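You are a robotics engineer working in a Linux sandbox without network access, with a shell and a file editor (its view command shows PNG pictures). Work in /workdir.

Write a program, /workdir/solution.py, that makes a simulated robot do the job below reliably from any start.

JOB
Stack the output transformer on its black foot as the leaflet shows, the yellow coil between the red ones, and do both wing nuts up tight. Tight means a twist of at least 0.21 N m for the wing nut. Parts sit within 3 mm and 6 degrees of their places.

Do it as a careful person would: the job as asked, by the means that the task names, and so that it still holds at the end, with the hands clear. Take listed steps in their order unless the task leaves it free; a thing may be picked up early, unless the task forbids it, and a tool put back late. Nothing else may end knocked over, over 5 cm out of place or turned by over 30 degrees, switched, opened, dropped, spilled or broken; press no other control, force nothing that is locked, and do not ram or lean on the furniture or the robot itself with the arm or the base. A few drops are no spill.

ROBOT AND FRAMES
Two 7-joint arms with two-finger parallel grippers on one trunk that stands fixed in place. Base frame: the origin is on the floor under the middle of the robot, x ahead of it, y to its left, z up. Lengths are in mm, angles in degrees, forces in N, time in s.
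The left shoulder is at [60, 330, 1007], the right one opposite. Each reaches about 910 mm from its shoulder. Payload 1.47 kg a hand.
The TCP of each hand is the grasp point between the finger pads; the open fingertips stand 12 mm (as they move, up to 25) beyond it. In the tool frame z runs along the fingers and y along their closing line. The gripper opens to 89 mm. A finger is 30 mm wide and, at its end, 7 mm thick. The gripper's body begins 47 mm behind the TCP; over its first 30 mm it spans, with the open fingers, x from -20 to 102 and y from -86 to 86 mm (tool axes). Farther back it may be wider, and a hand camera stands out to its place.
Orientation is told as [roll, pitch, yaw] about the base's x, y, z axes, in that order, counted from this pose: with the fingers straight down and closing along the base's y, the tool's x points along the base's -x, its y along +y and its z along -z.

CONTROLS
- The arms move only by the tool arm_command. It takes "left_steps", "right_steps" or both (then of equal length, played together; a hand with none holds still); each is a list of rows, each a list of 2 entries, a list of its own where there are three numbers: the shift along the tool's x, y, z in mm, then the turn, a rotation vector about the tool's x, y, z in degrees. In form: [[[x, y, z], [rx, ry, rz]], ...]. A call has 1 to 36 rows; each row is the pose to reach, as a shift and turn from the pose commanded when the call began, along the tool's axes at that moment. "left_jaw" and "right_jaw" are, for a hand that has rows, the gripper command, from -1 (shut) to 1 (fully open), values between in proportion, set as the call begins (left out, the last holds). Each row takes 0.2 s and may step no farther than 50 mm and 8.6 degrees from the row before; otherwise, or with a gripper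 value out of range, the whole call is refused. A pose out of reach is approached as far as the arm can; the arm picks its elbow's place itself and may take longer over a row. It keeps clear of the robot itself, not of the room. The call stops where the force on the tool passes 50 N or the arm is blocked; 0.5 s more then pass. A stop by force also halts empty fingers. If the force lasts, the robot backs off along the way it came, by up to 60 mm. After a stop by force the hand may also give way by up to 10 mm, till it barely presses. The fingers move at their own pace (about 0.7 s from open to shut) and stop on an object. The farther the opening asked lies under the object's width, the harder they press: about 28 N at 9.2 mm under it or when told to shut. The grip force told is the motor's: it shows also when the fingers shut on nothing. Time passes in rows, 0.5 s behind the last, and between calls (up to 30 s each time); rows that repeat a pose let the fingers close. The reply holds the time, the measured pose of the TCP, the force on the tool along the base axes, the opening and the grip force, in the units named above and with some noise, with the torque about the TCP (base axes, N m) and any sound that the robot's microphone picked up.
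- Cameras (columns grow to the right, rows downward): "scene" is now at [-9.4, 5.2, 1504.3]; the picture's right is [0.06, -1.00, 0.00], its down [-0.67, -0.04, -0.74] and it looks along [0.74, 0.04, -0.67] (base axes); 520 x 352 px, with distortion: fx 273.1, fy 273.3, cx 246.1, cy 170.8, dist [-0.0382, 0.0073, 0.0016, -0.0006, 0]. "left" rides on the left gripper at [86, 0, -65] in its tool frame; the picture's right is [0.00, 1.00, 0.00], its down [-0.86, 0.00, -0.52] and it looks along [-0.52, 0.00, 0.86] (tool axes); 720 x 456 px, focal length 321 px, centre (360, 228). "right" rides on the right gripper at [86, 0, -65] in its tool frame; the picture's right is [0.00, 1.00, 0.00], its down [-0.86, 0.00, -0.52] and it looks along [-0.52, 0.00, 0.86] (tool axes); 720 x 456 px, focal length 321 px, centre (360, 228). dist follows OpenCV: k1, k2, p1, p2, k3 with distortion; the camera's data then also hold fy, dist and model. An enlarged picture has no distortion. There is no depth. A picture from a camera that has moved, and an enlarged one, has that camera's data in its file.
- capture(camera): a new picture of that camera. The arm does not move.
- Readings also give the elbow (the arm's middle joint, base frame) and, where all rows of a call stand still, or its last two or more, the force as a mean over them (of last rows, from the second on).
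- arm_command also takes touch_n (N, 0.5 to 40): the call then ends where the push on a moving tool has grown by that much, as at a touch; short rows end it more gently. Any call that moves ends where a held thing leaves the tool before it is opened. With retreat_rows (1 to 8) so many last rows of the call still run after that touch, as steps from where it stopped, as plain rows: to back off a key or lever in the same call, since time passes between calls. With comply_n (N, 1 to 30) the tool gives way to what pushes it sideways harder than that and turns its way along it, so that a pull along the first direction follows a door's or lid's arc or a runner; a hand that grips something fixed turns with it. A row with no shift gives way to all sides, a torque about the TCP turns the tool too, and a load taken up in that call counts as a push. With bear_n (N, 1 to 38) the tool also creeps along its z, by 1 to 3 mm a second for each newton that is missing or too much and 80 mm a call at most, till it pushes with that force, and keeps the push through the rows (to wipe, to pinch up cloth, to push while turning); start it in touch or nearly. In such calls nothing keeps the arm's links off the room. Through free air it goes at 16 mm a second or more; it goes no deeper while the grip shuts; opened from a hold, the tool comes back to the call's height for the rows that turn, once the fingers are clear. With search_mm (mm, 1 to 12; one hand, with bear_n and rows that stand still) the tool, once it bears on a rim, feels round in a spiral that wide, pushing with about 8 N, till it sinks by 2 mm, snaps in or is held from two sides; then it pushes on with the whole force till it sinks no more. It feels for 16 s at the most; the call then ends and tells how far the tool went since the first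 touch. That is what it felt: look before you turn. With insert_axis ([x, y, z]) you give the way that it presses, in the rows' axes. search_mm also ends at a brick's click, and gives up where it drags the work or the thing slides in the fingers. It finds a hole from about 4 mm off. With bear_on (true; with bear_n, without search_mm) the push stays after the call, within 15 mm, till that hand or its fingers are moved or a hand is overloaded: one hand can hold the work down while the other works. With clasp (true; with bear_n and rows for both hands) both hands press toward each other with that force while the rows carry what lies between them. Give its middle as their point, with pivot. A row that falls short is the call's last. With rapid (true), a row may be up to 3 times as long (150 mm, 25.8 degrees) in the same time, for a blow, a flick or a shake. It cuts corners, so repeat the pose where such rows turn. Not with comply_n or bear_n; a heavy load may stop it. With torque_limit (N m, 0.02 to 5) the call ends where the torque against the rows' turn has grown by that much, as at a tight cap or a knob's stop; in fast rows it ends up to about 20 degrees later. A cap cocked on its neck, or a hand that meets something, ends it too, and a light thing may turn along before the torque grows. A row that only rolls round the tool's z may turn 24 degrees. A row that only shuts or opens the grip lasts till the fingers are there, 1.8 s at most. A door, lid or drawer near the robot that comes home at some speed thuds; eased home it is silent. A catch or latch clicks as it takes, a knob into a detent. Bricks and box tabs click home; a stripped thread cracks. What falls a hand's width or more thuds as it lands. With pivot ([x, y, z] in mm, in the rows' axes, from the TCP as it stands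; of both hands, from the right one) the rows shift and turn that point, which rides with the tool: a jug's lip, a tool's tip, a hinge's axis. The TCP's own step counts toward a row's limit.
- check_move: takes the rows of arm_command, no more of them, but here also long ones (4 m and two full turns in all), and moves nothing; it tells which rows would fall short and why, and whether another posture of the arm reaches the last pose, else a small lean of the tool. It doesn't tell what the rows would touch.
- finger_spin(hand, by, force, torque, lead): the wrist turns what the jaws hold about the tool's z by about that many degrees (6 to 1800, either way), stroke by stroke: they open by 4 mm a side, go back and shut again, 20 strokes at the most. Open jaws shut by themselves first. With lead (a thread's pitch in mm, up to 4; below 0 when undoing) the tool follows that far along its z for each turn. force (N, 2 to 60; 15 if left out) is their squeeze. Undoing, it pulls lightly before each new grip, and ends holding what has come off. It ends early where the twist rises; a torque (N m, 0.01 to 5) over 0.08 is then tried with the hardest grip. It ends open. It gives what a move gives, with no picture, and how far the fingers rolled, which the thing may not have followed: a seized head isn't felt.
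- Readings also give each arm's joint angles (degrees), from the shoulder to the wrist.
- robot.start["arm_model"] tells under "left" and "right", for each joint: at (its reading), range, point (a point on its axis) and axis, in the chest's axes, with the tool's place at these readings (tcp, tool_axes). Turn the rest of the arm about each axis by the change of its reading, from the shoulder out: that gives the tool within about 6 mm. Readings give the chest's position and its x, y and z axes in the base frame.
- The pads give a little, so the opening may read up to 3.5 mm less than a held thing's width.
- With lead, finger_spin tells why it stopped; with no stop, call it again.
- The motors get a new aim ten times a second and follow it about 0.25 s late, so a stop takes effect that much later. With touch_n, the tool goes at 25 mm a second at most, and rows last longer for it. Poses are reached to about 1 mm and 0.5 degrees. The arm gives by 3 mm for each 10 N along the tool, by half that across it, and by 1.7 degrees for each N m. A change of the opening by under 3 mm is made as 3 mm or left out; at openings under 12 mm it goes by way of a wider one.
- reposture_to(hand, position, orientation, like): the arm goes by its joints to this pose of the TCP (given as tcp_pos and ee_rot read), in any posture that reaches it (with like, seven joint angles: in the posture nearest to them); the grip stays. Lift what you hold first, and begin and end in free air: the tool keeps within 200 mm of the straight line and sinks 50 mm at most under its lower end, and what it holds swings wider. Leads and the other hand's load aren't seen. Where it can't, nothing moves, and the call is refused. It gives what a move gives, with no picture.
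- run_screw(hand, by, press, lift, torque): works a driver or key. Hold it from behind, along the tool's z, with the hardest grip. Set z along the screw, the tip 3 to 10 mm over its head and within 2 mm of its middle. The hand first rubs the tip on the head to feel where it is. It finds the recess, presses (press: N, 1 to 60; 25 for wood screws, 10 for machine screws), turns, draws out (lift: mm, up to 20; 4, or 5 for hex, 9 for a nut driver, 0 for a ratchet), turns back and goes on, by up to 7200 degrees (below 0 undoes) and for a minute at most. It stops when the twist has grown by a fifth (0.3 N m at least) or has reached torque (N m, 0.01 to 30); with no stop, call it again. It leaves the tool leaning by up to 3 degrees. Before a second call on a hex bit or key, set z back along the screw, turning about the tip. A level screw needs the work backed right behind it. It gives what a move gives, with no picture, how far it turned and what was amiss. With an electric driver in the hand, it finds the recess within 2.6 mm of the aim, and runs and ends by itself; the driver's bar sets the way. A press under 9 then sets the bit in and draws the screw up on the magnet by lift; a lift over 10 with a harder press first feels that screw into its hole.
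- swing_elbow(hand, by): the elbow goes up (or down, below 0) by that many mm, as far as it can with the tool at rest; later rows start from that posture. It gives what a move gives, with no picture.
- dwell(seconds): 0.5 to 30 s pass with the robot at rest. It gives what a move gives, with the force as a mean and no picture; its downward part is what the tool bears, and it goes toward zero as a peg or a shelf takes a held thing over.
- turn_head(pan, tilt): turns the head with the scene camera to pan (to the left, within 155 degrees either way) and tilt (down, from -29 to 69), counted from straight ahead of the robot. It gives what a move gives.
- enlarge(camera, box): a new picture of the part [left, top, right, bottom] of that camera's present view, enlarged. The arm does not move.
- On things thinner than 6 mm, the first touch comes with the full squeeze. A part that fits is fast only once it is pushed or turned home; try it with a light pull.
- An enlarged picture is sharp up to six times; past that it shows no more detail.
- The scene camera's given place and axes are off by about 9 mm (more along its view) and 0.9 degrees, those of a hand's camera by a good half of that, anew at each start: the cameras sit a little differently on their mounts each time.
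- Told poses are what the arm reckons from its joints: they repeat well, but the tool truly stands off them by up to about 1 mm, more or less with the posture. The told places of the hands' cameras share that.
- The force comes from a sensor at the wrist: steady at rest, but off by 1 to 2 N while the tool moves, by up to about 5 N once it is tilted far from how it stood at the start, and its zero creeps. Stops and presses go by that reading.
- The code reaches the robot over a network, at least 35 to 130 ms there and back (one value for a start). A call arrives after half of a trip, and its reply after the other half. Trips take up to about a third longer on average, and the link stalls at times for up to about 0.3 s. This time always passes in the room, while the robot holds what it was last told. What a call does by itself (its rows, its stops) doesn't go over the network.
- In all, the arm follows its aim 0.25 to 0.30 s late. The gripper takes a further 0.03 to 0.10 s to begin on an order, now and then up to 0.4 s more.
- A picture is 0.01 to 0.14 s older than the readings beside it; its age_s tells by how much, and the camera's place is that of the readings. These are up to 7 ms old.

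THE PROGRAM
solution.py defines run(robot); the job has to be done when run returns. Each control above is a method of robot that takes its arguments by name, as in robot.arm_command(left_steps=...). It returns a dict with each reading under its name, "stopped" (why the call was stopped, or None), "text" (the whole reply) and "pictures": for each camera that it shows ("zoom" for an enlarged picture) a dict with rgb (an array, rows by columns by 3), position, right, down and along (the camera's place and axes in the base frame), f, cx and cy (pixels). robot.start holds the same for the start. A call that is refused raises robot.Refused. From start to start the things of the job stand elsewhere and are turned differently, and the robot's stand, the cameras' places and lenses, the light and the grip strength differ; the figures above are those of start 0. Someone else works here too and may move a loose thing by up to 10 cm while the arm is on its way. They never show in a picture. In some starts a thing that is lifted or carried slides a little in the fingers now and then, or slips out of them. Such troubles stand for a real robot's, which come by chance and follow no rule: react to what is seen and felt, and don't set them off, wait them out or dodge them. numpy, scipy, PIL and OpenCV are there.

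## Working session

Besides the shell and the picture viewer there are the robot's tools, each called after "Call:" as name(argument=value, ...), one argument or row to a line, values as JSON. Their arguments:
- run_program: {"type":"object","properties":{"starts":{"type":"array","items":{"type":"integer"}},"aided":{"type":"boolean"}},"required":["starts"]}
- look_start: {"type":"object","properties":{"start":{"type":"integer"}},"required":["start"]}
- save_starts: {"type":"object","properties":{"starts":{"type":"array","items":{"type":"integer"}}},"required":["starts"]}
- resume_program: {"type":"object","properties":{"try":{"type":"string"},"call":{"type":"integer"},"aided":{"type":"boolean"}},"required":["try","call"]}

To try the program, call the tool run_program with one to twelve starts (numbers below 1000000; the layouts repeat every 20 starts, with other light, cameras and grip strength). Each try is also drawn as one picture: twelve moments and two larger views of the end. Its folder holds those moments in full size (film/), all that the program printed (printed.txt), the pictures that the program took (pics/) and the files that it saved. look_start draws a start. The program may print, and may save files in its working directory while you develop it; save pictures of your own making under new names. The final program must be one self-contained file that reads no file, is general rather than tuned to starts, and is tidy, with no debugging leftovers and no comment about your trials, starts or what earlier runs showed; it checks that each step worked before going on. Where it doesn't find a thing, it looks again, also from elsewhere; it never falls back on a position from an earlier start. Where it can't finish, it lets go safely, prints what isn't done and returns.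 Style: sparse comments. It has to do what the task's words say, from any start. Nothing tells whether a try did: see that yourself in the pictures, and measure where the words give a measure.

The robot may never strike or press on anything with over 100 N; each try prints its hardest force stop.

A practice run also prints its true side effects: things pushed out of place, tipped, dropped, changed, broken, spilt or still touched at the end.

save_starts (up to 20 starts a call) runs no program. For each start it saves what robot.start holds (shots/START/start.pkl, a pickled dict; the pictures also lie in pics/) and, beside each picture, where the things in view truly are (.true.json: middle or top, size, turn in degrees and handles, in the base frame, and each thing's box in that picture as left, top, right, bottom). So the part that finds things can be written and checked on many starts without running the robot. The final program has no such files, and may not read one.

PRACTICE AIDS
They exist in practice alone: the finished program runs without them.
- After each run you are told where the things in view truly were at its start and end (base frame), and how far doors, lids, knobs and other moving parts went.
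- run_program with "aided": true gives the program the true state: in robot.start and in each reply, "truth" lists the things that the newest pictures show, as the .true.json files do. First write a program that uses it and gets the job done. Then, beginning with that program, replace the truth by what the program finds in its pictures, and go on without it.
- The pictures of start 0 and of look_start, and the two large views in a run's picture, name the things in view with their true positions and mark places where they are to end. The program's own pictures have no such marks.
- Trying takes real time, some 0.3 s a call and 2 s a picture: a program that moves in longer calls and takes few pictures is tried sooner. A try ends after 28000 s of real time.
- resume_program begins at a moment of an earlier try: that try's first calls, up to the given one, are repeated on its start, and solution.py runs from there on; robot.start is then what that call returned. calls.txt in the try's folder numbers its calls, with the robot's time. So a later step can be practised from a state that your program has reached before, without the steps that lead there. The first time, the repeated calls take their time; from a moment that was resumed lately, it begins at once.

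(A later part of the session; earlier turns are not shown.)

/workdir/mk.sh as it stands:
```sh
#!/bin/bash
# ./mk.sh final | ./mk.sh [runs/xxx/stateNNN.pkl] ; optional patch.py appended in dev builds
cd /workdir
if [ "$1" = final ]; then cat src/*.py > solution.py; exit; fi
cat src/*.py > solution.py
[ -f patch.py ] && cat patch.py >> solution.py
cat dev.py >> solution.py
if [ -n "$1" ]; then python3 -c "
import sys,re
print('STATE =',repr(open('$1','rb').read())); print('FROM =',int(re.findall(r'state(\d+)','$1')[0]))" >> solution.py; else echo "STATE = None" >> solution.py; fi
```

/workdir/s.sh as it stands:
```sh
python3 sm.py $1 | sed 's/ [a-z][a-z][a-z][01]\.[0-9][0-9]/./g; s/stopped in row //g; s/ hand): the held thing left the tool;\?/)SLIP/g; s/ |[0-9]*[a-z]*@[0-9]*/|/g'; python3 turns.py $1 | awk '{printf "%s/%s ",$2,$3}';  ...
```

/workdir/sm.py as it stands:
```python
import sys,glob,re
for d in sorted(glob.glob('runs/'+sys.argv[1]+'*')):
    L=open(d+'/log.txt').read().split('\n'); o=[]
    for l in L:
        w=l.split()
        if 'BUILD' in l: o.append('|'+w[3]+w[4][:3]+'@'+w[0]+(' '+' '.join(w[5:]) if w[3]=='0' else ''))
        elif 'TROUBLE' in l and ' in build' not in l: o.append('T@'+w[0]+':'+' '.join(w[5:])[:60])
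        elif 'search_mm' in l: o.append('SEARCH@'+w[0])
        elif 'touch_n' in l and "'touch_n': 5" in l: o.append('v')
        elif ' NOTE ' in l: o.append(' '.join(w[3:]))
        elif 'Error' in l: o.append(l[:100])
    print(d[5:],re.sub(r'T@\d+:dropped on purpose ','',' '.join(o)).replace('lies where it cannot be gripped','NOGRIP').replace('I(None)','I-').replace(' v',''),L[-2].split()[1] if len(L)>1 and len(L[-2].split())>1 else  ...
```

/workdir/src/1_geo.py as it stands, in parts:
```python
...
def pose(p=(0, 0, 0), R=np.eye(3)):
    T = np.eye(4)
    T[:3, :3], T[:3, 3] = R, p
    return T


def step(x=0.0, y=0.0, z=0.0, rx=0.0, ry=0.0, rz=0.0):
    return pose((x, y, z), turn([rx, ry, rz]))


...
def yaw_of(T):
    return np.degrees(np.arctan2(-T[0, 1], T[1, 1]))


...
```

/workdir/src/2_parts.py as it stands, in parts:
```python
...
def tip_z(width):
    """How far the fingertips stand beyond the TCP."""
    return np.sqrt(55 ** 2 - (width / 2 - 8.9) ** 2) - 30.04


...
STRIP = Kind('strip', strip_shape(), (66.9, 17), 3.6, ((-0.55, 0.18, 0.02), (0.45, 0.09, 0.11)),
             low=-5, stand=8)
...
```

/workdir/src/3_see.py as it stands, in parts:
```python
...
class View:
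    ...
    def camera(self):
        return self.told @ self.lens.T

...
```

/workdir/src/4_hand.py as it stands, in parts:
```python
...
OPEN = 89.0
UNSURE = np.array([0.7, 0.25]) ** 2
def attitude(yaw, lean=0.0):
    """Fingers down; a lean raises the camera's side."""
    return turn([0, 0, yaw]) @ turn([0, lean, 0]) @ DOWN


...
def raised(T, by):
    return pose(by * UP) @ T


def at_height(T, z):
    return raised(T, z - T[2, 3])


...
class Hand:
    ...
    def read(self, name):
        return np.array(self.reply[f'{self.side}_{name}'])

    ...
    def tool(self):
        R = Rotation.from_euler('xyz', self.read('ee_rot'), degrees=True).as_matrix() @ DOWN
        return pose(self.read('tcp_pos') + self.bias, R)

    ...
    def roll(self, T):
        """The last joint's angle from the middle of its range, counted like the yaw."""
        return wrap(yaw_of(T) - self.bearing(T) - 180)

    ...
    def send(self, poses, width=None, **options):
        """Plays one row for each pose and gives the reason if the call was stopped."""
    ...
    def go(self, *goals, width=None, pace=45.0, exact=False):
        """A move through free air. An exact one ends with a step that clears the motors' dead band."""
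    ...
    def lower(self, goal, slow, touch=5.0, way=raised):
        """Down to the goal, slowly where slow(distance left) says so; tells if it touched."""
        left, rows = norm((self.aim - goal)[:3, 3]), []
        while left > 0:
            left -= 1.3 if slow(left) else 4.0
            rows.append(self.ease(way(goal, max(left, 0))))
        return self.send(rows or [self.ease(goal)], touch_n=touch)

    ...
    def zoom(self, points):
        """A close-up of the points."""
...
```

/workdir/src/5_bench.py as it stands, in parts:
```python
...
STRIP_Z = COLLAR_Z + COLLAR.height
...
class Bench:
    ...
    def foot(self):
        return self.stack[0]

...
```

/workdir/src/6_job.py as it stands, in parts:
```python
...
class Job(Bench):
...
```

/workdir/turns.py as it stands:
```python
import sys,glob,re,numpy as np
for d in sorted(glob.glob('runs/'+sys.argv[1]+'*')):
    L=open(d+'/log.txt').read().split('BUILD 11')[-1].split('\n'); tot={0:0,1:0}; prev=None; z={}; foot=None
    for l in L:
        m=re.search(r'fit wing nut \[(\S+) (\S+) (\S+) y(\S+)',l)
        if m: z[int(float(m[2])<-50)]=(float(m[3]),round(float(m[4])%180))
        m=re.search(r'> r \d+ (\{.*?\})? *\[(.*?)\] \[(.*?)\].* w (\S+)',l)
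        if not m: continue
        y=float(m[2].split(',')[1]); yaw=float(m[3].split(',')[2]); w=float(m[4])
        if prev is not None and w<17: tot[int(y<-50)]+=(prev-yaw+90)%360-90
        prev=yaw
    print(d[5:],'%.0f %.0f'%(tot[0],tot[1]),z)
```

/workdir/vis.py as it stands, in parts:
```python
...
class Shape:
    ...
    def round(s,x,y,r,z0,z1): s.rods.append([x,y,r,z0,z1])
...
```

Call:
run_program(
  starts=[63],
)

```text
start 63: the program ran to its end; ended at 712 s after 431 calls; force stops 0; side effects: none; picture: runs/041_start63/film.png
truly, at the start (base frame, mm): three-legged iron core middle [756.0, 170.0, 782.0], turned -90.0 degrees; red coil middle [706.0, 305.0, 763.0], turned -90.0 degrees; yellow coil middle [788.0, 305.0, 763.0], turned -90.0 degrees; red coil middle [624.0, 305.0, 763.0], turned -90.0 degrees; iron bar middle [656.0, 170.0, 771.0], turned -90.0 degrees; steel clamp channel middle [711.0, -260.0, 768.0], turned -90.0 degrees; terminal strip middle [781.0, -260.0, 770.0], turned -90.0 degrees; white collar middle [641.0, -230.0, 764.0], turned -90.0 degrees; white collar middle [641.0, -290.0, 764.0], turned -90.0 degrees; wing nut middle [691.0, -410.0, 766.0], turned -20.0 degrees; wing nut middle [771.0, -410.0, 766.0], turned 10.0 degrees; transformer foot middle [696.0, -50.0, 808.0], turned -90.0 degrees; transformer board middle [686.0, -50.0, 758.0], turned -90.0 degrees; folded teal t-shirt middle [707.0, -633.0, 774.0], turned -89.0 degrees; folded teal t-shirt middle [713.0, -628.0, 754.0], turned -91.0 degrees
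truly, at the end (base frame, mm): three-legged iron core middle [695.0, -51.0, 786.0], turned -91.0 degrees; red coil middle [695.0, -52.0, 780.0], turned -90.0 degrees; yellow coil middle [695.0, -51.0, 792.0], turned -90.0 degrees; red coil middle [695.0, -51.0, 804.0], turned -90.0 degrees; iron bar middle [696.0, -51.0, 818.0], turned -91.0 degrees; steel clamp channel middle [697.0, -51.0, 821.0], turned -91.0 degrees; terminal strip middle [697.0, -50.0, 846.0], turned -91.0 degrees; wing nut middle [695.0, -105.0, 854.0], turned -69.0 degrees; teal t-shirt middle [684.0, 491.0, 789.0], its own corners (two of the hem, then the upper outer ends) [[692.0, 398.0, 748.0], [665.0, 502.0, 747.0], [813.0, 411.0, 757.0], [624.0, 422.0, 746.0]], the middle of its top edge [716.0, 602.0, 750.0], 12% lying open; folded teal t-shirt middle [707.0, -633.0, 774.0], turned -89.0 degrees; folded teal t-shirt middle [713.0, -628.0, 754.0], turned -91.0 degrees; transformer foot middle [696.0, -51.0, 808.0], turned -91.0 degrees; transformer board middle [686.0, -50.0, 758.0], turned -90.0 degrees
```

```bash
cd /workdir && ./s.sh 041; echo; ls runs/041_start63/state*; cat > solution.py <<'E'
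def run(robot):
    for cam in ('right','scene'):
        r = robot.capture(camera=cam)
        for t in r.get('truth', []):
            if 'shirt' not in str(t): print(cam, {k: v for k, v in t.items() if k not in ('box',)})
E
sed -n 148,165p runs/040_start63/calls.txt
```

```text
041_start63 v|...........||||||||||| R R t t t t t t T T T 712s
2293/2321 
runs/041_start63/state022.pkl
runs/041_start63/state041.pkl
runs/041_start63/state057.pkl
runs/041_start63/state073.pkl
runs/041_start63/state087.pkl
runs/041_start63/state101.pkl
runs/041_start63/state120.pkl
runs/041_start63/state134.pkl
runs/041_start63/state148.pkl
runs/041_start63/state163.pkl
runs/041_start63/state178.pkl
runs/041_start63/state193.pkl
148 273.8 s arm_command
149 275.6 s arm_command
150 276.9 s arm_command
151 278.3 s arm_command
152 283.9 s arm_command
153 283.9 s enlarge
154 285.6 s arm_command
155 289.1 s arm_command
156 293.9 s arm_command
157 295.2 s arm_command
158 296.6 s arm_command
159 297.8 s arm_command
160 297.8 s enlarge
161 301.6 s arm_command
162 301.6 s enlarge
163 303.3 s arm_command
164 305.4 s arm_command
165 306.5 s arm_command
```

Call:
resume_program(
  try="runs/040_start63",
  call=160,
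  aided=true,
)

```text
start 63: the program ran to its end; ended at 298 s after 2 calls; force stops 0; side effects: none; picture: runs/042_start63/film.png
truly, at the start (base frame, mm): three-legged iron core middle [756.0, 170.0, 782.0], turned -90.0 degrees; red coil middle [706.0, 305.0, 763.0], turned -90.0 degrees; yellow coil middle [788.0, 305.0, 763.0], turned -90.0 degrees; red coil middle [624.0, 305.0, 763.0], turned -90.0 degrees; iron bar middle [656.0, 170.0, 771.0], turned -90.0 degrees; steel clamp channel middle [711.0, -260.0, 768.0], turned -90.0 degrees; terminal strip middle [781.0, -260.0, 770.0], turned -90.0 degrees; white collar middle [641.0, -230.0, 764.0], turned -90.0 degrees; white collar middle [641.0, -290.0, 764.0], turned -90.0 degrees; wing nut middle [691.0, -410.0, 766.0], turned -20.0 degrees; wing nut middle [771.0, -410.0, 766.0], turned 10.0 degrees; transformer foot middle [696.0, -50.0, 808.0], turned -90.0 degrees; transformer board middle [686.0, -50.0, 758.0], turned -90.0 degrees; folded teal t-shirt middle [707.0, -633.0, 774.0], turned -89.0 degrees; folded teal t-shirt middle [713.0, -628.0, 754.0], turned -91.0 degrees
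truly, at the end (base frame, mm): three-legged iron core middle [696.0, -51.0, 786.0], turned -90.0 degrees; red coil middle [696.0, -51.0, 780.0], turned -90.0 degrees; yellow coil middle [696.0, -51.0, 792.0], turned -90.0 degrees; red coil middle [695.0, -51.0, 804.0], turned -89.0 degrees; iron bar middle [696.0, -50.0, 818.0], turned -90.0 degrees; steel clamp channel middle [696.0, -50.0, 821.0], turned -90.0 degrees; terminal strip middle [696.0, -50.0, 847.0], turned -90.0 degrees; white collar middle [696.0, -105.0, 834.0], turned -61.0 degrees; white collar middle [696.0, 4.0, 834.0], turned -60.0 degrees; wing nut middle [771.0, -410.0, 766.0], turned 10.0 degrees; transformer foot middle [696.0, -50.0, 808.0], turned -90.0 degrees; transformer board middle [686.0, -50.0, 758.0], turned -90.0 degrees; teal t-shirt middle [684.0, 491.0, 789.0], its own corners (two of the hem, then the upper outer ends) [[692.0, 398.0, 748.0], [665.0, 502.0, 747.0], [813.0, 411.0, 757.0], [624.0, 422.0, 746.0]], the middle of its top edge [716.0, 602.0, 750.0], 12% lying open; leaflet middle [1053.0, -55.0, 878.0], turned -95.0 degrees
', 'centre': [771.0, -410.0, 766.0], 'size': [33.0, 14.0, 18.0], 'yaw': 10.0, 'tilt': 0, 'foot_top_z': [757.0, 774.0]}
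right {'name': 'transformer foot', 'centre': [696.0, -50.0, 808.0], 'size': [150.0, 80.0, 103.0], 'yaw': -90.0, 'tilt': 0, 'foot_top_z': [757.0, 860.0]}
right {'name': 'transformer board', 'centre': [686.0, -50.0, 758.0], 'size': [800.0, 280.0, 26.0], 'yaw': -90.0, 'tilt': 0, 'foot_top_z': [745.0, 771.0]}
right {'name': 'leaflet', 'centre': [1053.0, -55.0, 878.0], 'size': [420.0, 193.0, 265.0], 'yaw': -95.0, 'tilt': 0, 'foot_top_z': [745.0, 1010.0]}
scene {'name': 'three-legged iron core', 'centre': [696.0, -51.0, 786.0], 'size': [76.0, 25.0, 51.0], 'yaw': -90.0, 'tilt': 0, 'foot_top_z': [761.0, 812.0]}
scene {'name': 'red coil', 'centre': [696.0, -51.0, 780.0], 'size': [49.0, 54.0, 12.0], 'yaw': -90.0, 'tilt': 0, 'foot_top_z': [774.0, 786.0]}
scene {'name': 'yellow coil', 'centre': [696.0, -51.0, 792.0], 'size': [49.0, 54.0, 12.0], 'yaw': -90.0, 'tilt': 0, 'foot_top_z': [786.0, 798.0]}
scene {'name': 'red coil', 'centre': [695.0, -51.0, 804.0], 'size': [49.0, 54.0, 12.0], 'yaw': -89.0, 'tilt': 0, 'foot_top_z': [798.0, 810.0]}
scene {'name': 'iron bar', 'centre': [696.0, -50.0, 818.0], 'size': [76.0, 25.0, 13.0], 'yaw': -90.0, 'tilt': 0, 'foot_top_z': [812.0, 824.0]}
scene {'name': 'steel clamp channel', 'centre': [696.0, -50.0, 821.0], 'size': [134.0, 33.0, 12.0], 'yaw': -90.0, 'tilt': 0, 'foot_top_z': [815.0, 827.0]}
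scene {'name': 'terminal strip', 'centre': [696.0, -50.0, 847.0], 'size': [134.0, 34.0, 10.0], 'yaw': -90.0, 'tilt': 0, 'foot_top_z': [841.0, 852.0]}
scene {'name': 'white collar', 'centre': [696.0, -105.0, 834.0], 'size': [16.0, 16.0, 14.0], 'yaw': -61.0, 'tilt': 0, 'foot_top_z': [827.0, 841.0]}
scene {'name': 'white collar', 'centre': [696.0, 4.0, 834.0], 'size': [16.0, 16.0, 14.0], 'yaw': -60.0, 'tilt': 0, 'foot_top_z': [827.0, 841.0]}
scene {'name': 'wing nut', 'centre': [771.0, -410.0, 766.0], 'size': [33.0, 14.0, 18.0], 'yaw': 10.0, 'tilt': 0, 'foot_top_z': [757.0, 774.0]}
scene {'name': 'transformer foot', 'centre': [696.0, -50.0, 808.0], 'size': [150.0, 80.0, 103.0], 'yaw': -90.0, 'tilt': 0, 'foot_top_z': [757.0, 860.0]}
scene {'name': 'transformer board', 'centre': [686.0, -50.0, 758.0], 'size': [800.0, 280.0, 26.0], 'yaw': -90.0, 'tilt': 0, 'foot_top_z': [745.0, 771.0]}
scene {'name': 'leaflet', 'centre': [1053.0, -55.0, 878.0], 'size': [420.0, 193.0, 265.0], 'yaw': -95.0, 'tilt': 0, 'foot_top_z': [745.0, 1010.0]}
```

```bash
cd /workdir && cat > patch.py <<'E'


def resync(self):
    for h in self.hands:
        h.reply = self.robot.start; h.aim = h.tool; h.doubt = UNSURE
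def truth(self, tag):
    r = self.robot.capture(camera='scene')
    print(tag, [(t['name'][-7:], t['centre'], t['foot_top_z'], t['yaw'], t['tilt']) for t in r.get('truth', []) if any(k in t['name'] for k in ('strip', 'chann', 'nut')) and abs(t['centre'][1]) < 150])
def side(self, hand, tag, back=True):
    hand.go(at_height(hand.aim, 950), width=OPEN)
    hand.go(pose((620, -50, 950), attitude(0, 0)))
    ims = []
    for y in (4, -104):
        hand.go(pose((630, y, 875), attitude(0, -48)))
        v = hand.zoom(np.array([[696, y - 25, 820], [696, y + 25, 865]])); ims.append(v.rgb[..., ::-1])
    cv2.imwrite('side_%s.png' % tag, np.hstack(ims))
    hand.go(pose((620, -50, 950), attitude(0, 0)))
def work(self):
    resync(self)
    side(self, self.hands[1], 'a')
    truth(self, 'a')
Job.work = work
E
./mk.sh runs/041_start63/state163.pkl
```

```text
(no output)
```

Call:
resume_program(
  try="runs/040_start63",
  call=160,
  aided=true,
)

```text
start 63: the program ran to its end; ended at 308 s after 8 calls; force stops 0; side effects: none; picture: runs/043_start63/film.png
truly, at the start (base frame, mm): three-legged iron core middle [756.0, 170.0, 782.0], turned -90.0 degrees; red coil middle [706.0, 305.0, 763.0], turned -90.0 degrees; yellow coil middle [788.0, 305.0, 763.0], turned -90.0 degrees; red coil middle [624.0, 305.0, 763.0], turned -90.0 degrees; iron bar middle [656.0, 170.0, 771.0], turned -90.0 degrees; steel clamp channel middle [711.0, -260.0, 768.0], turned -90.0 degrees; terminal strip middle [781.0, -260.0, 770.0], turned -90.0 degrees; white collar middle [641.0, -230.0, 764.0], turned -90.0 degrees; white collar middle [641.0, -290.0, 764.0], turned -90.0 degrees; wing nut middle [691.0, -410.0, 766.0], turned -20.0 degrees; wing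 nut middle [771.0, -410.0, 766.0], turned 10.0 degrees; transformer foot middle [696.0, -50.0, 808.0], turned -90.0 degrees; transformer board middle [686.0, -50.0, 758.0], turned -90.0 degrees; folded teal t-shirt middle [707.0, -633.0, 774.0], turned -89.0 degrees; folded teal t-shirt middle [713.0, -628.0, 754.0], turned -91.0 degrees
truly, at the end (base frame, mm): three-legged iron core middle [696.0, -51.0, 786.0], turned -90.0 degrees; red coil middle [696.0, -51.0, 780.0], turned -90.0 degrees; yellow coil middle [696.0, -51.0, 792.0], turned -90.0 degrees; red coil middle [695.0, -51.0, 804.0], turned -89.0 degrees; steel clamp channel middle [696.0, -50.0, 821.0], turned -90.0 degrees; terminal strip middle [696.0, -50.0, 847.0], turned -90.0 degrees; white collar middle [696.0, -105.0, 834.0], turned -61.0 degrees; white collar middle [696.0, 4.0, 834.0], turned -60.0 degrees; wing nut middle [771.0, -410.0, 766.0], turned 10.0 degrees; transformer foot middle [696.0, -50.0, 808.0], turned -90.0 degrees; transformer board middle [686.0, -50.0, 758.0], turned -90.0 degrees; teal t-shirt middle [684.0, 491.0, 789.0], its own corners (two of the hem, then the upper outer ends) [[692.0, 398.0, 748.0], [665.0, 502.0, 747.0], [813.0, 411.0, 757.0], [624.0, 422.0, 746.0]], the middle of its top edge [716.0, 602.0, 750.0], 12% lying open; leaflet middle [1053.0, -55.0, 878.0], turned -95.0 degrees
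a [('channel', [696.0, -50.0, 821.0], [815.0, 827.0], -90.0, 0), ('l strip', [696.0, -50.0, 847.0], [841.0, 852.0], -90.0, 0)]
```

View /workdir/runs/043_start63/side_a.png

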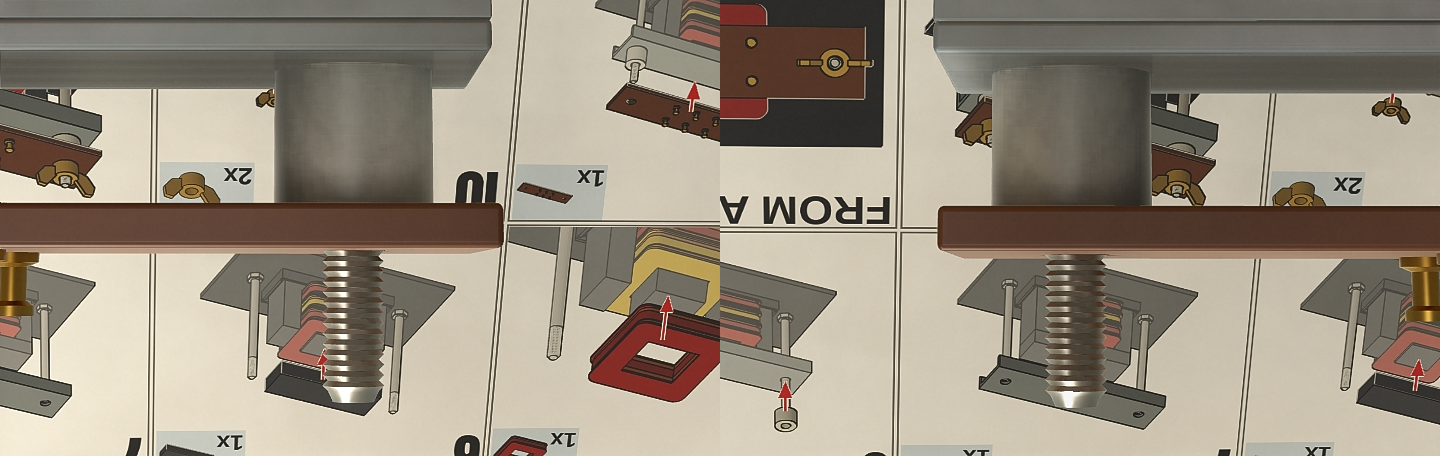

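```bash
cd /workdir && python3 - <<'E'
s=open('patch.py').read()
s=s.replace("(630, y, 875)","(630, y, 861)").replace("ims.append(v.rgb[..., ::-1])","ims.append(v.rgb[::-1, ::-1, ::-1]); print('cam z', v.camera[2, 3].round(1))")
s=s[:s.index('def work')]+'''
def rub_end(self, hand, x):
    T = self.foot.T @ step(x, 0, STRIP_Z + STRIP.height + tip_z(0))
    T = min((pose(T[:3, 3], attitude(yaw_of(T) + yaw)) for yaw in (90, -90)), key=lambda T: abs(hand.roll(T)))
    hand.go(raised(T, 25), width=0)
    hand.go(raised(T, 5), exact=True)
    hand.lower(raised(T, -3), lambda left: True, 2)
    hand.send([hand.aim] * 4, bear_n=4)
    z0 = hand.tool[2, 3]
    rows = [step(*d) @ hand.aim for d in [(2, 2), (-2, -2)] * 2 + [(0, 0)] + [(2, -2), (-2, 2)] * 2 + [(0, 0)] for _ in range(2)]
    hand.send(rows + [hand.aim] * 2, bear_n=4)
    print('rub', x, (z0 - T[2, 3]).round(2), (hand.tool[2, 3] - T[2, 3]).round(2))
    hand.go(raised(hand.aim, 25))
def work(self):
    resync(self); hand = self.hands[1]
    side(self, hand, 'a')
    truth(self, 'a')
    hand.go(pose((660, -50, 930), attitude(180, 0)))
    for x in (35, -35):
        rub_end(self, hand, x)
        truth(self, x)
    side(self, hand, 'b')
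    cv2.imwrite('side.png', np.vstack([cv2.imread('side_%s.png' % t) for t in 'ab']))
Job.work = work
'''
open('patch.py','w').write(s)
E
./mk.sh runs/041_start63/state163.pkl; python3 -c "
import numpy as np
for w in (0,8,16,34): print(w, np.sqrt(55 ** 2 - (w / 2 - 8.9) ** 2) - 30.04)"
```

```text
0 24.235132427291234
8 24.74129242725111
16 24.95263587063272
34 24.36027573459532
```

Call:
resume_program(
  try="runs/040_start63",
  call=160,
  aided=true,
)

```text
start 63: the program ran to its end; ended at 349 s after 30 calls; force stops 0; side effects: none; picture: runs/044_start63/film.png
truly, at the start (base frame, mm): three-legged iron core middle [756.0, 170.0, 782.0], turned -90.0 degrees; red coil middle [706.0, 305.0, 763.0], turned -90.0 degrees; yellow coil middle [788.0, 305.0, 763.0], turned -90.0 degrees; red coil middle [624.0, 305.0, 763.0], turned -90.0 degrees; iron bar middle [656.0, 170.0, 771.0], turned -90.0 degrees; steel clamp channel middle [711.0, -260.0, 768.0], turned -90.0 degrees; terminal strip middle [781.0, -260.0, 770.0], turned -90.0 degrees; white collar middle [641.0, -230.0, 764.0], turned -90.0 degrees; white collar middle [641.0, -290.0, 764.0], turned -90.0 degrees; wing nut middle [691.0, -410.0, 766.0], turned -20.0 degrees; wing nut middle [771.0, -410.0, 766.0], turned 10.0 degrees; transformer foot middle [696.0, -50.0, 808.0], turned -90.0 degrees; transformer board middle [686.0, -50.0, 758.0], turned -90.0 degrees; folded teal t-shirt middle [707.0, -633.0, 774.0], turned -89.0 degrees; folded teal t-shirt middle [713.0, -628.0, 754.0], turned -91.0 degrees
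truly, at the end (base frame, mm): three-legged iron core middle [696.0, -51.0, 786.0], turned -90.0 degrees; red coil middle [696.0, -51.0, 780.0], turned -90.0 degrees; yellow coil middle [696.0, -51.0, 792.0], turned -90.0 degrees; red coil middle [696.0, -51.0, 804.0], turned -89.0 degrees; steel clamp channel middle [697.0, -50.0, 821.0], turned -90.0 degrees; terminal strip middle [696.0, -50.0, 847.0], turned -90.0 degrees; white collar middle [696.0, -105.0, 834.0], turned -60.0 degrees; white collar middle [697.0, 4.0, 834.0], turned -61.0 degrees; wing nut middle [771.0, -410.0, 766.0], turned 10.0 degrees; transformer foot middle [696.0, -50.0, 808.0], turned -90.0 degrees; transformer board middle [686.0, -50.0, 758.0], turned -90.0 degrees; teal t-shirt middle [684.0, 491.0, 789.0], its own corners (two of the hem, then the upper outer ends) [[692.0, 398.0, 748.0], [665.0, 502.0, 747.0], [813.0, 411.0, 757.0], [624.0, 422.0, 746.0]], the middle of its top edge [716.0, 602.0, 750.0], 12% lying open; leaflet middle [1053.0, -55.0, 878.0], turned -95.0 degrees
cam z 834.9
cam z 835.1
a [('channel', [696.0, -50.0, 821.0], [815.0, 827.0], -90.0, 0), ('l strip', [696.0, -50.0, 847.0], [841.0, 852.0], -90.0, 0)]
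rub 35 0.86 0.86
35 [('channel', [697.0, -50.0, 821.0], [815.0, 827.0], -90.0, 0), ('l strip', [696.0, -50.0, 847.0], [841.0, 852.0], -90.0, 0)]
rub -35 0.86 0.86
-35 [('channel', [697.0, -50.0, 821.0], [815.0, 827.0], -90.0, 0), ('l strip', [696.0, -50.0, 847.0], [841.0, 852.0], -90.0, 0)]
cam z 833.6
cam z 834.6
```

View /workdir/runs/044_start63/side.png

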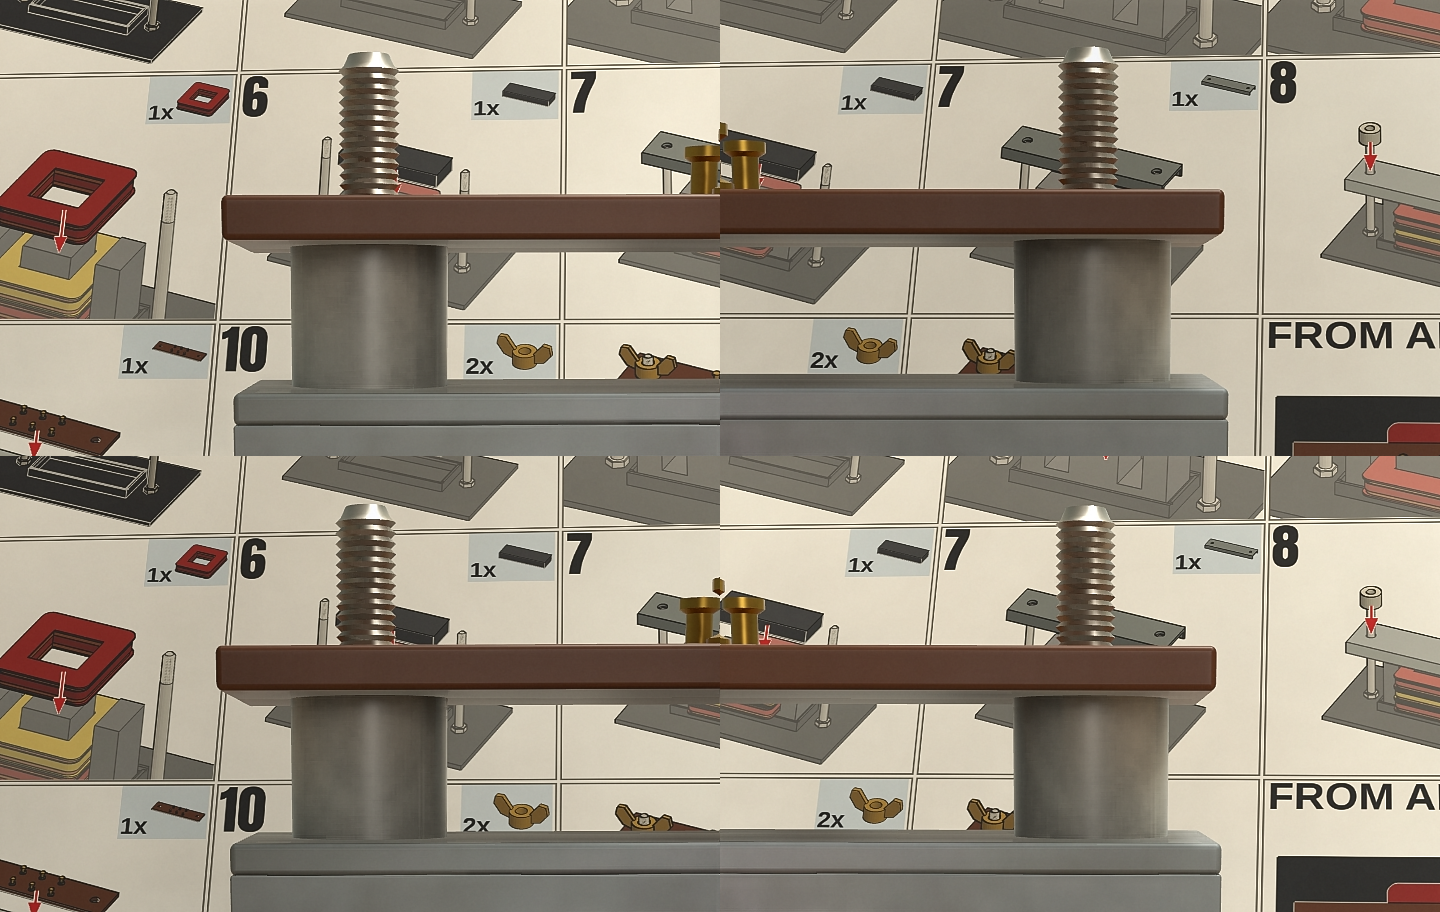

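```bash
cd /workdir && cut -c1-200 runs/044_start63/log.txt
```

```text
164 299s    > r 3 {'right_jaw': 1.0} [696.0, -50.4, 950.0] [0.6, 0.3, -89.8] F [0.3, 0.0, -0.7] Tz 0.0 w 88.8 
165 302s    > r 13  [620.4, -50.2, 950.4] [-0.1, 0.0, -0.2] F [0.4, 0.2, -0.4] Tz 0.0 w 88.8 
166 304s    > r 8  [630.4, 3.2, 860.6] [0.2, -47.8, -0.4] F [0.4, 0.3, -0.8] Tz -0.02 w 88.8 
168 306s    > r 4  [630.1, -104.8, 861.4] [0.0, -48.0, 0.1] F [0.5, 0.6, -0.8] Tz -0.06 w 88.8 
170 308s    > r 8  [620.3, -50.2, 950.1] [-0.1, 0.0, -0.1] F [0.2, 0.2, -0.8] Tz 0.0 w 88.8 
172 314s    > r 24  [660.5, -50.5, 929.8] [0.2, 0.0, 179.9] F [0.5, -0.1, -0.3] Tz 0.01 w 88.8 
173 315s    > r 3 {'right_jaw': -1.0} [696.0, -16.0, 894.0] [-0.3, 0.8, 179.9] F [0.2, -0.1, -0.6] Tz 0.01 w 0.0 
174 317s    > r 4  [695.7, -15.9, 873.9] [0.1, 0.4, 179.8] F [0.4, 0.1, -0.5] Tz 0.0 w 0.0 
175 318s    > r 7 {'touch_n': 2} [696.1, -15.6, 869.7] [0.1, -0.1, 179.8] F [0.2, 0.1, -0.1] Tz 0.0 w 0.0 stopped in row 5 (right hand): the force on the tool changed by as much as was asked; the comm
176 320s    > r 4 {'bear_n': 4} [696.2, -15.4, 869.6] [0.0, 0.0, 179.8] F [-0.9, -0.7, 4.7] Tz 0.0 w 0.0 
177 325s    > r 22 {'bear_n': 4} [695.8, -15.3, 869.6] [0.0, 0.0, 179.8] F [0.0, -0.4, 4.1] Tz -0.01 w 0.0 
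178 326s    > r 2  [695.7, -16.0, 892.5] [-0.5, 1.0, 179.8] F [0.4, 0.2, -0.8] Tz 0.0 w 0.0 
180 327s    > r 3 {'right_jaw': -1.0} [695.4, -85.9, 892.3] [0.0, 0.0, -179.9] F [0.3, 0.0, -0.5] Tz 0.01 w 0.0 
181 328s    > r 4  [695.6, -86.2, 872.9] [0.0, 0.0, -180.0] F [0.2, 0.1, -0.5] Tz 0.0 w 0.0 
182 330s    > r 6 {'touch_n': 2} [696.0, -85.9, 869.7] [0.0, 0.0, -179.9] F [0.3, 0.1, 0.0] Tz 0.01 w 0.0 stopped in row 5 (right hand): the force on the tool changed by as much as was asked; the comm
183 331s    > r 4 {'bear_n': 4} [695.9, -85.9, 869.6] [-0.1, 0.2, -180.0] F [0.4, -0.5, 3.4] Tz 0.01 w 0.0 
184 336s    > r 22 {'bear_n': 4} [695.3, -85.5, 869.6] [0.0, 0.0, 179.9] F [-0.4, -0.5, 4.1] Tz 0.0 w 0.0 
185 337s    > r 2  [695.9, -85.9, 892.8] [-0.1, 0.0, 179.9] F [0.3, -0.2, -0.1] Tz 0.0 w 0.0 
187 338s    > r 3 {'right_jaw': 1.0} [695.8, -85.9, 948.3] [-0.2, -0.2, 180.0] F [0.3, 0.1, -0.4] Tz 0.0 w 88.8 
188 344s    > r 24  [620.4, -50.8, 949.3] [0.0, 0.0, -0.2] F [0.4, -0.1, -0.5] Tz 0.01 w 88.8 
189 346s    > r 8  [630.5, 3.6, 859.8] [0.3, -47.9, -0.3] F [0.5, 0.4, -0.8] Tz -0.04 w 88.8 
191 347s    > r 4  [630.1, -105.5, 860.5] [-0.3, -47.9, 0.2] F [0.4, 0.3, -0.8] Tz -0.03 w 88.8 
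193 349s    > r 7  [620.2, -50.1, 950.1] [0.0, 0.1, 0.1] F [0.3, -0.2, -0.6] Tz 0.0 w 88.8 
```

```bash
cd /workdir && python3 - <<'E'
s=open('patch.py').read()
s=s[:s.index('def work')]+'''
def work(self):
    resync(self); hand = self.hands[1]
    side(self, hand, 'a')
    truth(self, 'a')
Job.work = work
'''
open('patch.py','w').write(s)
E
./mk.sh runs/041_start63/state163.pkl; sed -n 305,372p runs/040_start63/calls.txt | awk '{printf "%s:%s%s ", $1,$2,substr($4,1,1)}'; echo; grep -n -A200 "BUILD 11" runs/041_start63/log.txt | grep -v "jaw\|   > r 9 " | cut -c1-170 | sed -n 1,75p
```

```text
305:548.9a 306:551.2a 307:552.4a 308:553.5a 309:558.9a 310:558.9e 311:560.3a 312:561.9a 313:563.0a 314:570.6a 315:571.8a 316:572.9a 317:577.6a 318:577.7e 319:579.4a 320:581.0a 321:582.1a 322:588.1a 323:589.1a 324:590.0a 325:591.0a 326:591.9a 327:592.9a 328:593.9a 329:594.8a 330:595.8a 331:596.7a 332:597.7a 333:598.6a 334:599.6a 335:600.6a 336:601.5a 337:602.5a 338:603.4a 339:604.4a 340:605.4a 341:606.3a 342:607.3a 343:608.4a 344:609.5a 345:613.7a 346:613.7e 347:615.1a 348:616.6a 349:617.8a 350:627.3a 351:628.3a 352:629.4a 353:631.6a 354:631.6e 355:632.9a 356:634.5a 357:635.6a 358:637.5a 359:638.4a 360:639.4a 361:640.3a 362:641.3a 363:642.1a 364:643.4a 365:644.5a 366:646.1a 367:646.1e 368:647.9a 369:649.4a 370:650.6a 371:656.9a 372:657.9a 
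286:193 340s BUILD 11 up
288-195 342s      fit wing nut [695.5 -104.4 850.7 y-149.3 t0.1] 0.81 z195
290-197 344s    > r 5 {'touch_n': 6} [695.2, -104.2, 877.3] [-0.1, -0.1, -149.2] F [0.3, -0.2, -0.1] Tz 0.01 w 40.0 
292-199 347s    > r 5 {'torque_limit': 0.15} [695.8, -103.8, 877.3] [-0.1, 0.0, 109.6] F [1.7, 1.6, 1.0] Tz 0.03 w 13.7 
296-203 354s    > r 8 {'torque_limit': 0.15} [695.8, -104.6, 876.7] [0.0, 0.1, 109.5] F [0.2, -0.2, 2.2] Tz 0.03 w 13.7 
300-207 361s    > r 8 {'torque_limit': 0.15} [695.2, -104.4, 876.7] [0.0, 0.1, 109.4] F [0.1, 0.0, 0.6] Tz 0.03 w 13.7 
304-211 367s    > r 8 {'torque_limit': 0.15} [695.6, -104.9, 876.3] [0.0, -0.1, 109.4] F [0.6, -0.7, -0.1] Tz 0.03 w 13.7 
308-215 374s    > r 8 {'torque_limit': 0.15} [695.5, -104.8, 875.5] [0.1, 0.0, 109.4] F [0.3, -0.3, -0.5] Tz 0.04 w 13.7 
312-219 381s    > r 8 {'torque_limit': 0.15} [695.7, -104.8, 874.7] [0.1, -0.1, 109.5] F [0.4, -0.5, -0.5] Tz 0.04 w 13.7 
316-223 388s    > r 8 {'torque_limit': 0.15} [695.4, -104.4, 874.2] [0.0, 0.0, 109.7] F [0.3, -0.3, -0.2] Tz 0.04 w 13.7 
320-227 395s    > r 8 {'torque_limit': 0.15} [695.3, -104.2, 873.6] [0.1, 0.2, 109.3] F [0.7, -0.4, -0.4] Tz -0.03 w 13.7 
324-231 402s    > r 8 {'torque_limit': 0.15} [695.5, -105.2, 872.9] [-0.2, -0.1, 109.5] F [0.4, -0.2, -0.3] Tz -0.02 w 13.7 
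328-235 408s    > r 8 {'torque_limit': 0.15} [695.4, -104.5, 872.3] [-0.1, 0.1, 109.6] F [0.6, -0.2, -0.4] Tz 0.0 w 13.7 
332-239 415s    > r 8 {'torque_limit': 0.15} [695.5, -104.8, 872.3] [-0.2, 0.0, 109.7] F [0.4, -0.4, -0.4] Tz 0.0 w 13.7 
334-240 416s   NOTE R
335-241 418s    > r 2  [695.3, -104.3, 909.2] [-0.2, 0.0, 109.7] F [0.5, -0.4, -0.5] Tz 0.0 w 39.6 
337-243 421s      fit wing nut [695.6 3.7 851.4 y-150.3 t0.0] 0.85 z243
339-245 424s    > r 5 {'touch_n': 6} [695.5, 2.3, 877.5] [-0.1, 2.4, -150.4] F [0.6, -0.4, -0.5] Tz 0.0 w 39.6 
341-247 427s    > r 5 {'torque_limit': 0.15} [695.1, 3.1, 877.2] [-2.6, 0.0, 117.5] F [3.3, 2.7, 1.5] Tz 0.03 w 13.7 
345-251 435s    > r 8 {'torque_limit': 0.15} [695.1, 3.2, 876.7] [-2.3, 0.0, 117.6] F [2.7, 1.9, 1.1] Tz 0.03 w 13.7 
349-255 442s    > r 8 {'torque_limit': 0.15} [694.9, 3.3, 876.0] [-2.4, 0.2, 117.6] F [1.5, 0.3, -0.4] Tz -0.02 w 13.7 
353-259 449s    > r 8 {'torque_limit': 0.15} [695.4, 2.7, 875.8] [-2.1, 0.1, 117.7] F [1.3, -0.6, -0.3] Tz 0.01 w 13.3 
357-263 456s    > r 8 {'torque_limit': 0.15} [694.4, 4.1, 875.1] [-2.0, 0.2, 117.6] F [-0.8, 1.4, 0.0] Tz 0.03 w 12.9 
361-267 463s    > r 8 {'torque_limit': 0.15} [694.6, 3.7, 875.0] [-2.0, 0.1, 117.7] F [-1.2, 1.6, -0.3] Tz 0.03 w 12.9 
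365-271 470s    > r 8 {'torque_limit': 0.15} [694.7, 4.1, 874.2] [-2.1, 0.1, 117.6] F [-1.8, 1.0, -0.3] Tz 0.04 w 12.9 
369-275 477s    > r 8 {'torque_limit': 0.15} [694.9, 3.3, 874.0] [-2.1, 0.0, 117.4] F [3.1, 3.2, -0.2] Tz 0.04 w 13.3 
373-279 484s    > r 8 {'torque_limit': 0.15} [694.8, 3.2, 873.3] [-2.2, 0.2, 117.4] F [4.2, 2.5, -0.3] Tz 0.04 w 13.3 
377-283 492s    > r 8 {'torque_limit': 0.15} [694.7, 3.9, 873.0] [-2.1, 0.0, 117.5] F [-1.8, 0.8, -0.2] Tz 0.02 w 13.3 
381-287 499s    > r 8 {'torque_limit': 0.15} [694.9, 3.6, 873.0] [-2.0, 0.0, 117.5] F [-1.3, 1.2, 0.2] Tz 0.03 w 13.3 
383-288 500s   NOTE R
384-289 501s    > r 2  [694.6, 2.3, 909.3] [-3.2, 0.1, 117.9] F [0.3, -0.6, -0.9] Tz 0.0 w 40.0 
386-291 506s      fit wing nut [694.7 -104.4 845.8 y109.8 t0.0] 0.89 z291
388-293 509s    > r 5 {'touch_n': 6} [695.8, -105.4, 873.0] [0.1, -0.1, -70.0] F [0.7, -0.7, -0.1] Tz 0.0 w 39.6 
390-295 518s    > r 35 {'torque_limit': 0.25} [695.3, -104.5, 872.7] [0.1, 0.0, 149.7] F [-1.5, 0.6, 0.0] Tz 0.02 w 13.7 
392-296 519s   NOTE t
393-297 520s    > r 2  [694.9, -105.1, 910.0] [0.0, 0.0, 149.7] F [1.0, -0.4, -0.1] Tz 0.0 w 39.6 
395-299 525s      fit wing nut [695.2 3.6 846.1 y136.6 t0.0] 0.87 z299
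397-301 528s    > r 5 {'touch_n': 6} [696.1, 2.6, 872.7] [2.2, -0.6, -43.6] F [0.9, -0.8, -0.2] Tz 0.01 w 40.0 
399-303 537s    > r 35 {'torque_limit': 0.25} [694.6, 3.2, 872.2] [-1.1, 1.7, 176.6] F [-1.9, -1.5, 0.1] Tz 0.02 w 13.7 
401-304 538s   NOTE t
402-305 539s    > r 2  [695.0, 3.1, 909.6] [-2.0, 3.0, 176.6] F [0.7, -0.9, -0.3] Tz 0.01 w 39.6 
404-307 544s      fit wing nut [695.1 -104.4 845.0 y151.0 t0.0] 0.95 z307
406-309 547s    > r 5 {'touch_n': 6} [695.6, -105.3, 873.1] [0.1, 0.1, -29.2] F [0.8, -0.8, -0.3] Tz 0.0 w 39.6 
408-311 555s    > r 35 {'torque_limit': 0.25} [695.3, -104.9, 873.0] [0.1, -0.2, -168.8] F [0.1, -1.0, -0.2] Tz 0.07 w 13.7 
410-312 556s   NOTE t
411-313 558s    > r 2  [695.5, -104.8, 910.2] [0.1, -0.1, -168.8] F [0.7, -0.7, -0.1] Tz -0.01 w 39.6 
413-315 563s      fit wing nut [695.5 3.4 845.8 y177.6 t0.0] 0.91 z315
415-317 566s    > r 5 {'touch_n': 6} [695.6, 2.7, 873.1] [1.1, -2.3, -2.5] F [0.7, -0.9, -0.1] Tz 0.02 w 40.0 
417-319 574s    > r 35 {'torque_limit': 0.25} [695.2, 2.9, 872.1] [0.5, 2.2, -142.2] F [1.0, -0.7, -0.4] Tz 0.0 w 12.9 
419-320 575s   NOTE t
420-321 576s    > r 2  [694.9, 2.3, 910.3] [0.5, 3.6, -142.3] F [0.7, -0.8, -0.6] Tz 0.01 w 40.0 
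422-323 578s      fit wing nut [695.2 -104.4 845.6 y-169.5 t0.1] 0.83 z323
424-325 581s    > r 5 {'touch_n': 6} [695.6, -104.8, 872.9] [0.1, 0.1, -169.6] F [0.8, -0.8, -0.1] Tz 0.01 w 39.6 
426-327 589s    > r 34 {'torque_limit': 0.25} [695.6, -104.6, 872.9] [0.0, -0.1, 133.6] F [1.0, -1.0, 0.1] Tz -0.05 w 12.9 stopped in row 15 (right hand): the torque grew
427-328 590s    > r 2  [695.6, -104.6, 872.9] [0.0, -0.2, 133.0] F [0.5, -1.6, 0.1] Tz 0.16 w 12.9 
428-329 591s    > r 2  [695.6, -104.6, 872.9] [0.0, -0.2, 131.7] F [0.9, -1.1, -0.1] Tz 0.17 w 12.9 
429-330 592s    > r 2  [695.6, -104.6, 872.9] [-0.1, -0.2, 130.7] F [0.5, -1.1, 0.0] Tz 0.23 w 12.9 
430-331 592s    > r 2  [695.6, -104.6, 872.9] [0.0, -0.2, 129.5] F [0.7, -1.3, -0.1] Tz 0.21 w 12.9 
431-332 594s    > r 2  [695.6, -104.6, 872.9] [-0.1, -0.2, 128.3] F [1.0, -0.8, 0.0] Tz 0.2 w 12.9 
432-333 594s    > r 2  [695.6, -104.7, 872.9] [-0.1, -0.2, 127.1] F [1.1, -0.8, -0.2] Tz 0.25 w 12.9 
433-334 595s    > r 2  [695.6, -104.7, 872.9] [-0.1, -0.2, 125.8] F [0.7, -0.9, 0.1] Tz 0.21 w 12.9 
434-335 596s    > r 2  [695.6, -104.6, 872.9] [-0.1, -0.2, 124.7] F [0.8, -0.9, 0.0] Tz 0.23 w 12.9 
435-336 597s    > r 2  [695.6, -104.7, 872.9] [-0.1, -0.2, 123.5] F [1.8, -0.9, -0.1] Tz 0.24 w 13.3 
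436-337 598s    > r 2  [695.6, -104.6, 872.9] [0.0, -0.1, 122.3] F [0.4, -1.6, 0.0] Tz 0.2 w 13.3 
437-338 599s    > r 2  [695.6, -104.6, 872.9] [-0.1, -0.2, 121.2] F [1.8, -0.9, -0.2] Tz 0.28 w 13.3 
438-339 600s    > r 2  [695.6, -104.7, 872.9] [-0.1, -0.2, 120.0] F [0.8, -1.3, -0.1] Tz 0.24 w 13.3 
439-340 601s    > r 2  [695.6, -104.7, 872.9] [-0.1, -0.2, 118.9] F [1.1, -0.7, -0.2] Tz 0.24 w 13.3 
440-341 602s    > r 2  [695.6, -104.7, 872.9] [-0.1, -0.2, 117.8] F [0.7, -0.9, -0.1] Tz 0.22 w 13.3 
441-342 603s    > r 2  [695.6, -104.7, 872.9] [-0.1, -0.2, 116.4] F [0.8, -0.9, -0.1] Tz 0.25 w 13.3 
442-343 604s    > r 2  [695.6, -104.7, 872.9] [-0.2, -0.2, 115.3] F [1.3, -0.7, -0.1] Tz 0.28 w 13.3 
443-344 605s    > r 2  [695.6, -104.7, 872.9] [-0.1, -0.2, 114.0] F [0.8, -1.5, 0.0] Tz 0.29 w 13.3 
444-345 606s    > r 2  [695.6, -104.7, 872.9] [-0.1, -0.2, 112.9] F [0.8, -1.3, 0.0] Tz 0.3 w 13.3 
445-346 607s    > r 2  [695.6, -104.7, 872.9] [-0.2, -0.2, 111.8] F [1.6, -1.1, -0.3] Tz 0.28 w 13.3 
446-347 608s    > r 2  [695.6, -104.6, 872.9] [-0.1, -0.2, 110.6] F [0.5, -1.6, 0.1] Tz 0.23 w 13.3 
448-348 609s   NOTE t
```

Call:
resume_program(
  try="runs/040_start63",
  call=346,
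  aided=true,
)

```text
start 63: the program ran to its end; ended at 634 s after 6 calls; force stops 0; side effects: none; picture: runs/045_start63/film.png
truly, at the start (base frame, mm): three-legged iron core middle [756.0, 170.0, 782.0], turned -90.0 degrees; red coil middle [706.0, 305.0, 763.0], turned -90.0 degrees; yellow coil middle [788.0, 305.0, 763.0], turned -90.0 degrees; red coil middle [624.0, 305.0, 763.0], turned -90.0 degrees; iron bar middle [656.0, 170.0, 771.0], turned -90.0 degrees; steel clamp channel middle [711.0, -260.0, 768.0], turned -90.0 degrees; terminal strip middle [781.0, -260.0, 770.0], turned -90.0 degrees; white collar middle [641.0, -230.0, 764.0], turned -90.0 degrees; white collar middle [641.0, -290.0, 764.0], turned -90.0 degrees; wing nut middle [691.0, -410.0, 766.0], turned -20.0 degrees; wing nut middle [771.0, -410.0, 766.0], turned 10.0 degrees; transformer foot middle [696.0, -50.0, 808.0], turned -90.0 degrees; transformer board middle [686.0, -50.0, 758.0], turned -90.0 degrees; folded teal t-shirt middle [707.0, -633.0, 774.0], turned -89.0 degrees; folded teal t-shirt middle [713.0, -628.0, 754.0], turned -91.0 degrees
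truly, at the end (base frame, mm): three-legged iron core middle [696.0, -51.0, 786.0], turned -90.0 degrees; red coil middle [695.0, -52.0, 780.0], turned -90.0 degrees; yellow coil middle [695.0, -52.0, 792.0], turned -89.0 degrees; red coil middle [695.0, -52.0, 804.0], turned -90.0 degrees; steel clamp channel middle [696.0, -51.0, 821.0], turned -90.0 degrees; terminal strip middle [696.0, -51.0, 847.0], turned -90.0 degrees; wing nut middle [586.0, 3.0, 766.0], turned 41.0 degrees; teal t-shirt middle [684.0, 491.0, 789.0], its own corners (two of the hem, then the upper outer ends) [[692.0, 398.0, 748.0], [665.0, 502.0, 747.0], [813.0, 411.0, 757.0], [624.0, 422.0, 746.0]], the middle of its top edge [716.0, 602.0, 750.0], 12% lying open; folded teal t-shirt middle [707.0, -633.0, 774.0], turned -89.0 degrees; folded teal t-shirt middle [713.0, -628.0, 754.0], turned -91.0 degrees; transformer foot middle [696.0, -51.0, 808.0], turned -90.0 degrees; transformer board middle [686.0, -50.0, 758.0], turned -90.0 degrees
Stopped: the right arm fell short. Not done: wing nut, wing nut, tightening the wing nuts
```

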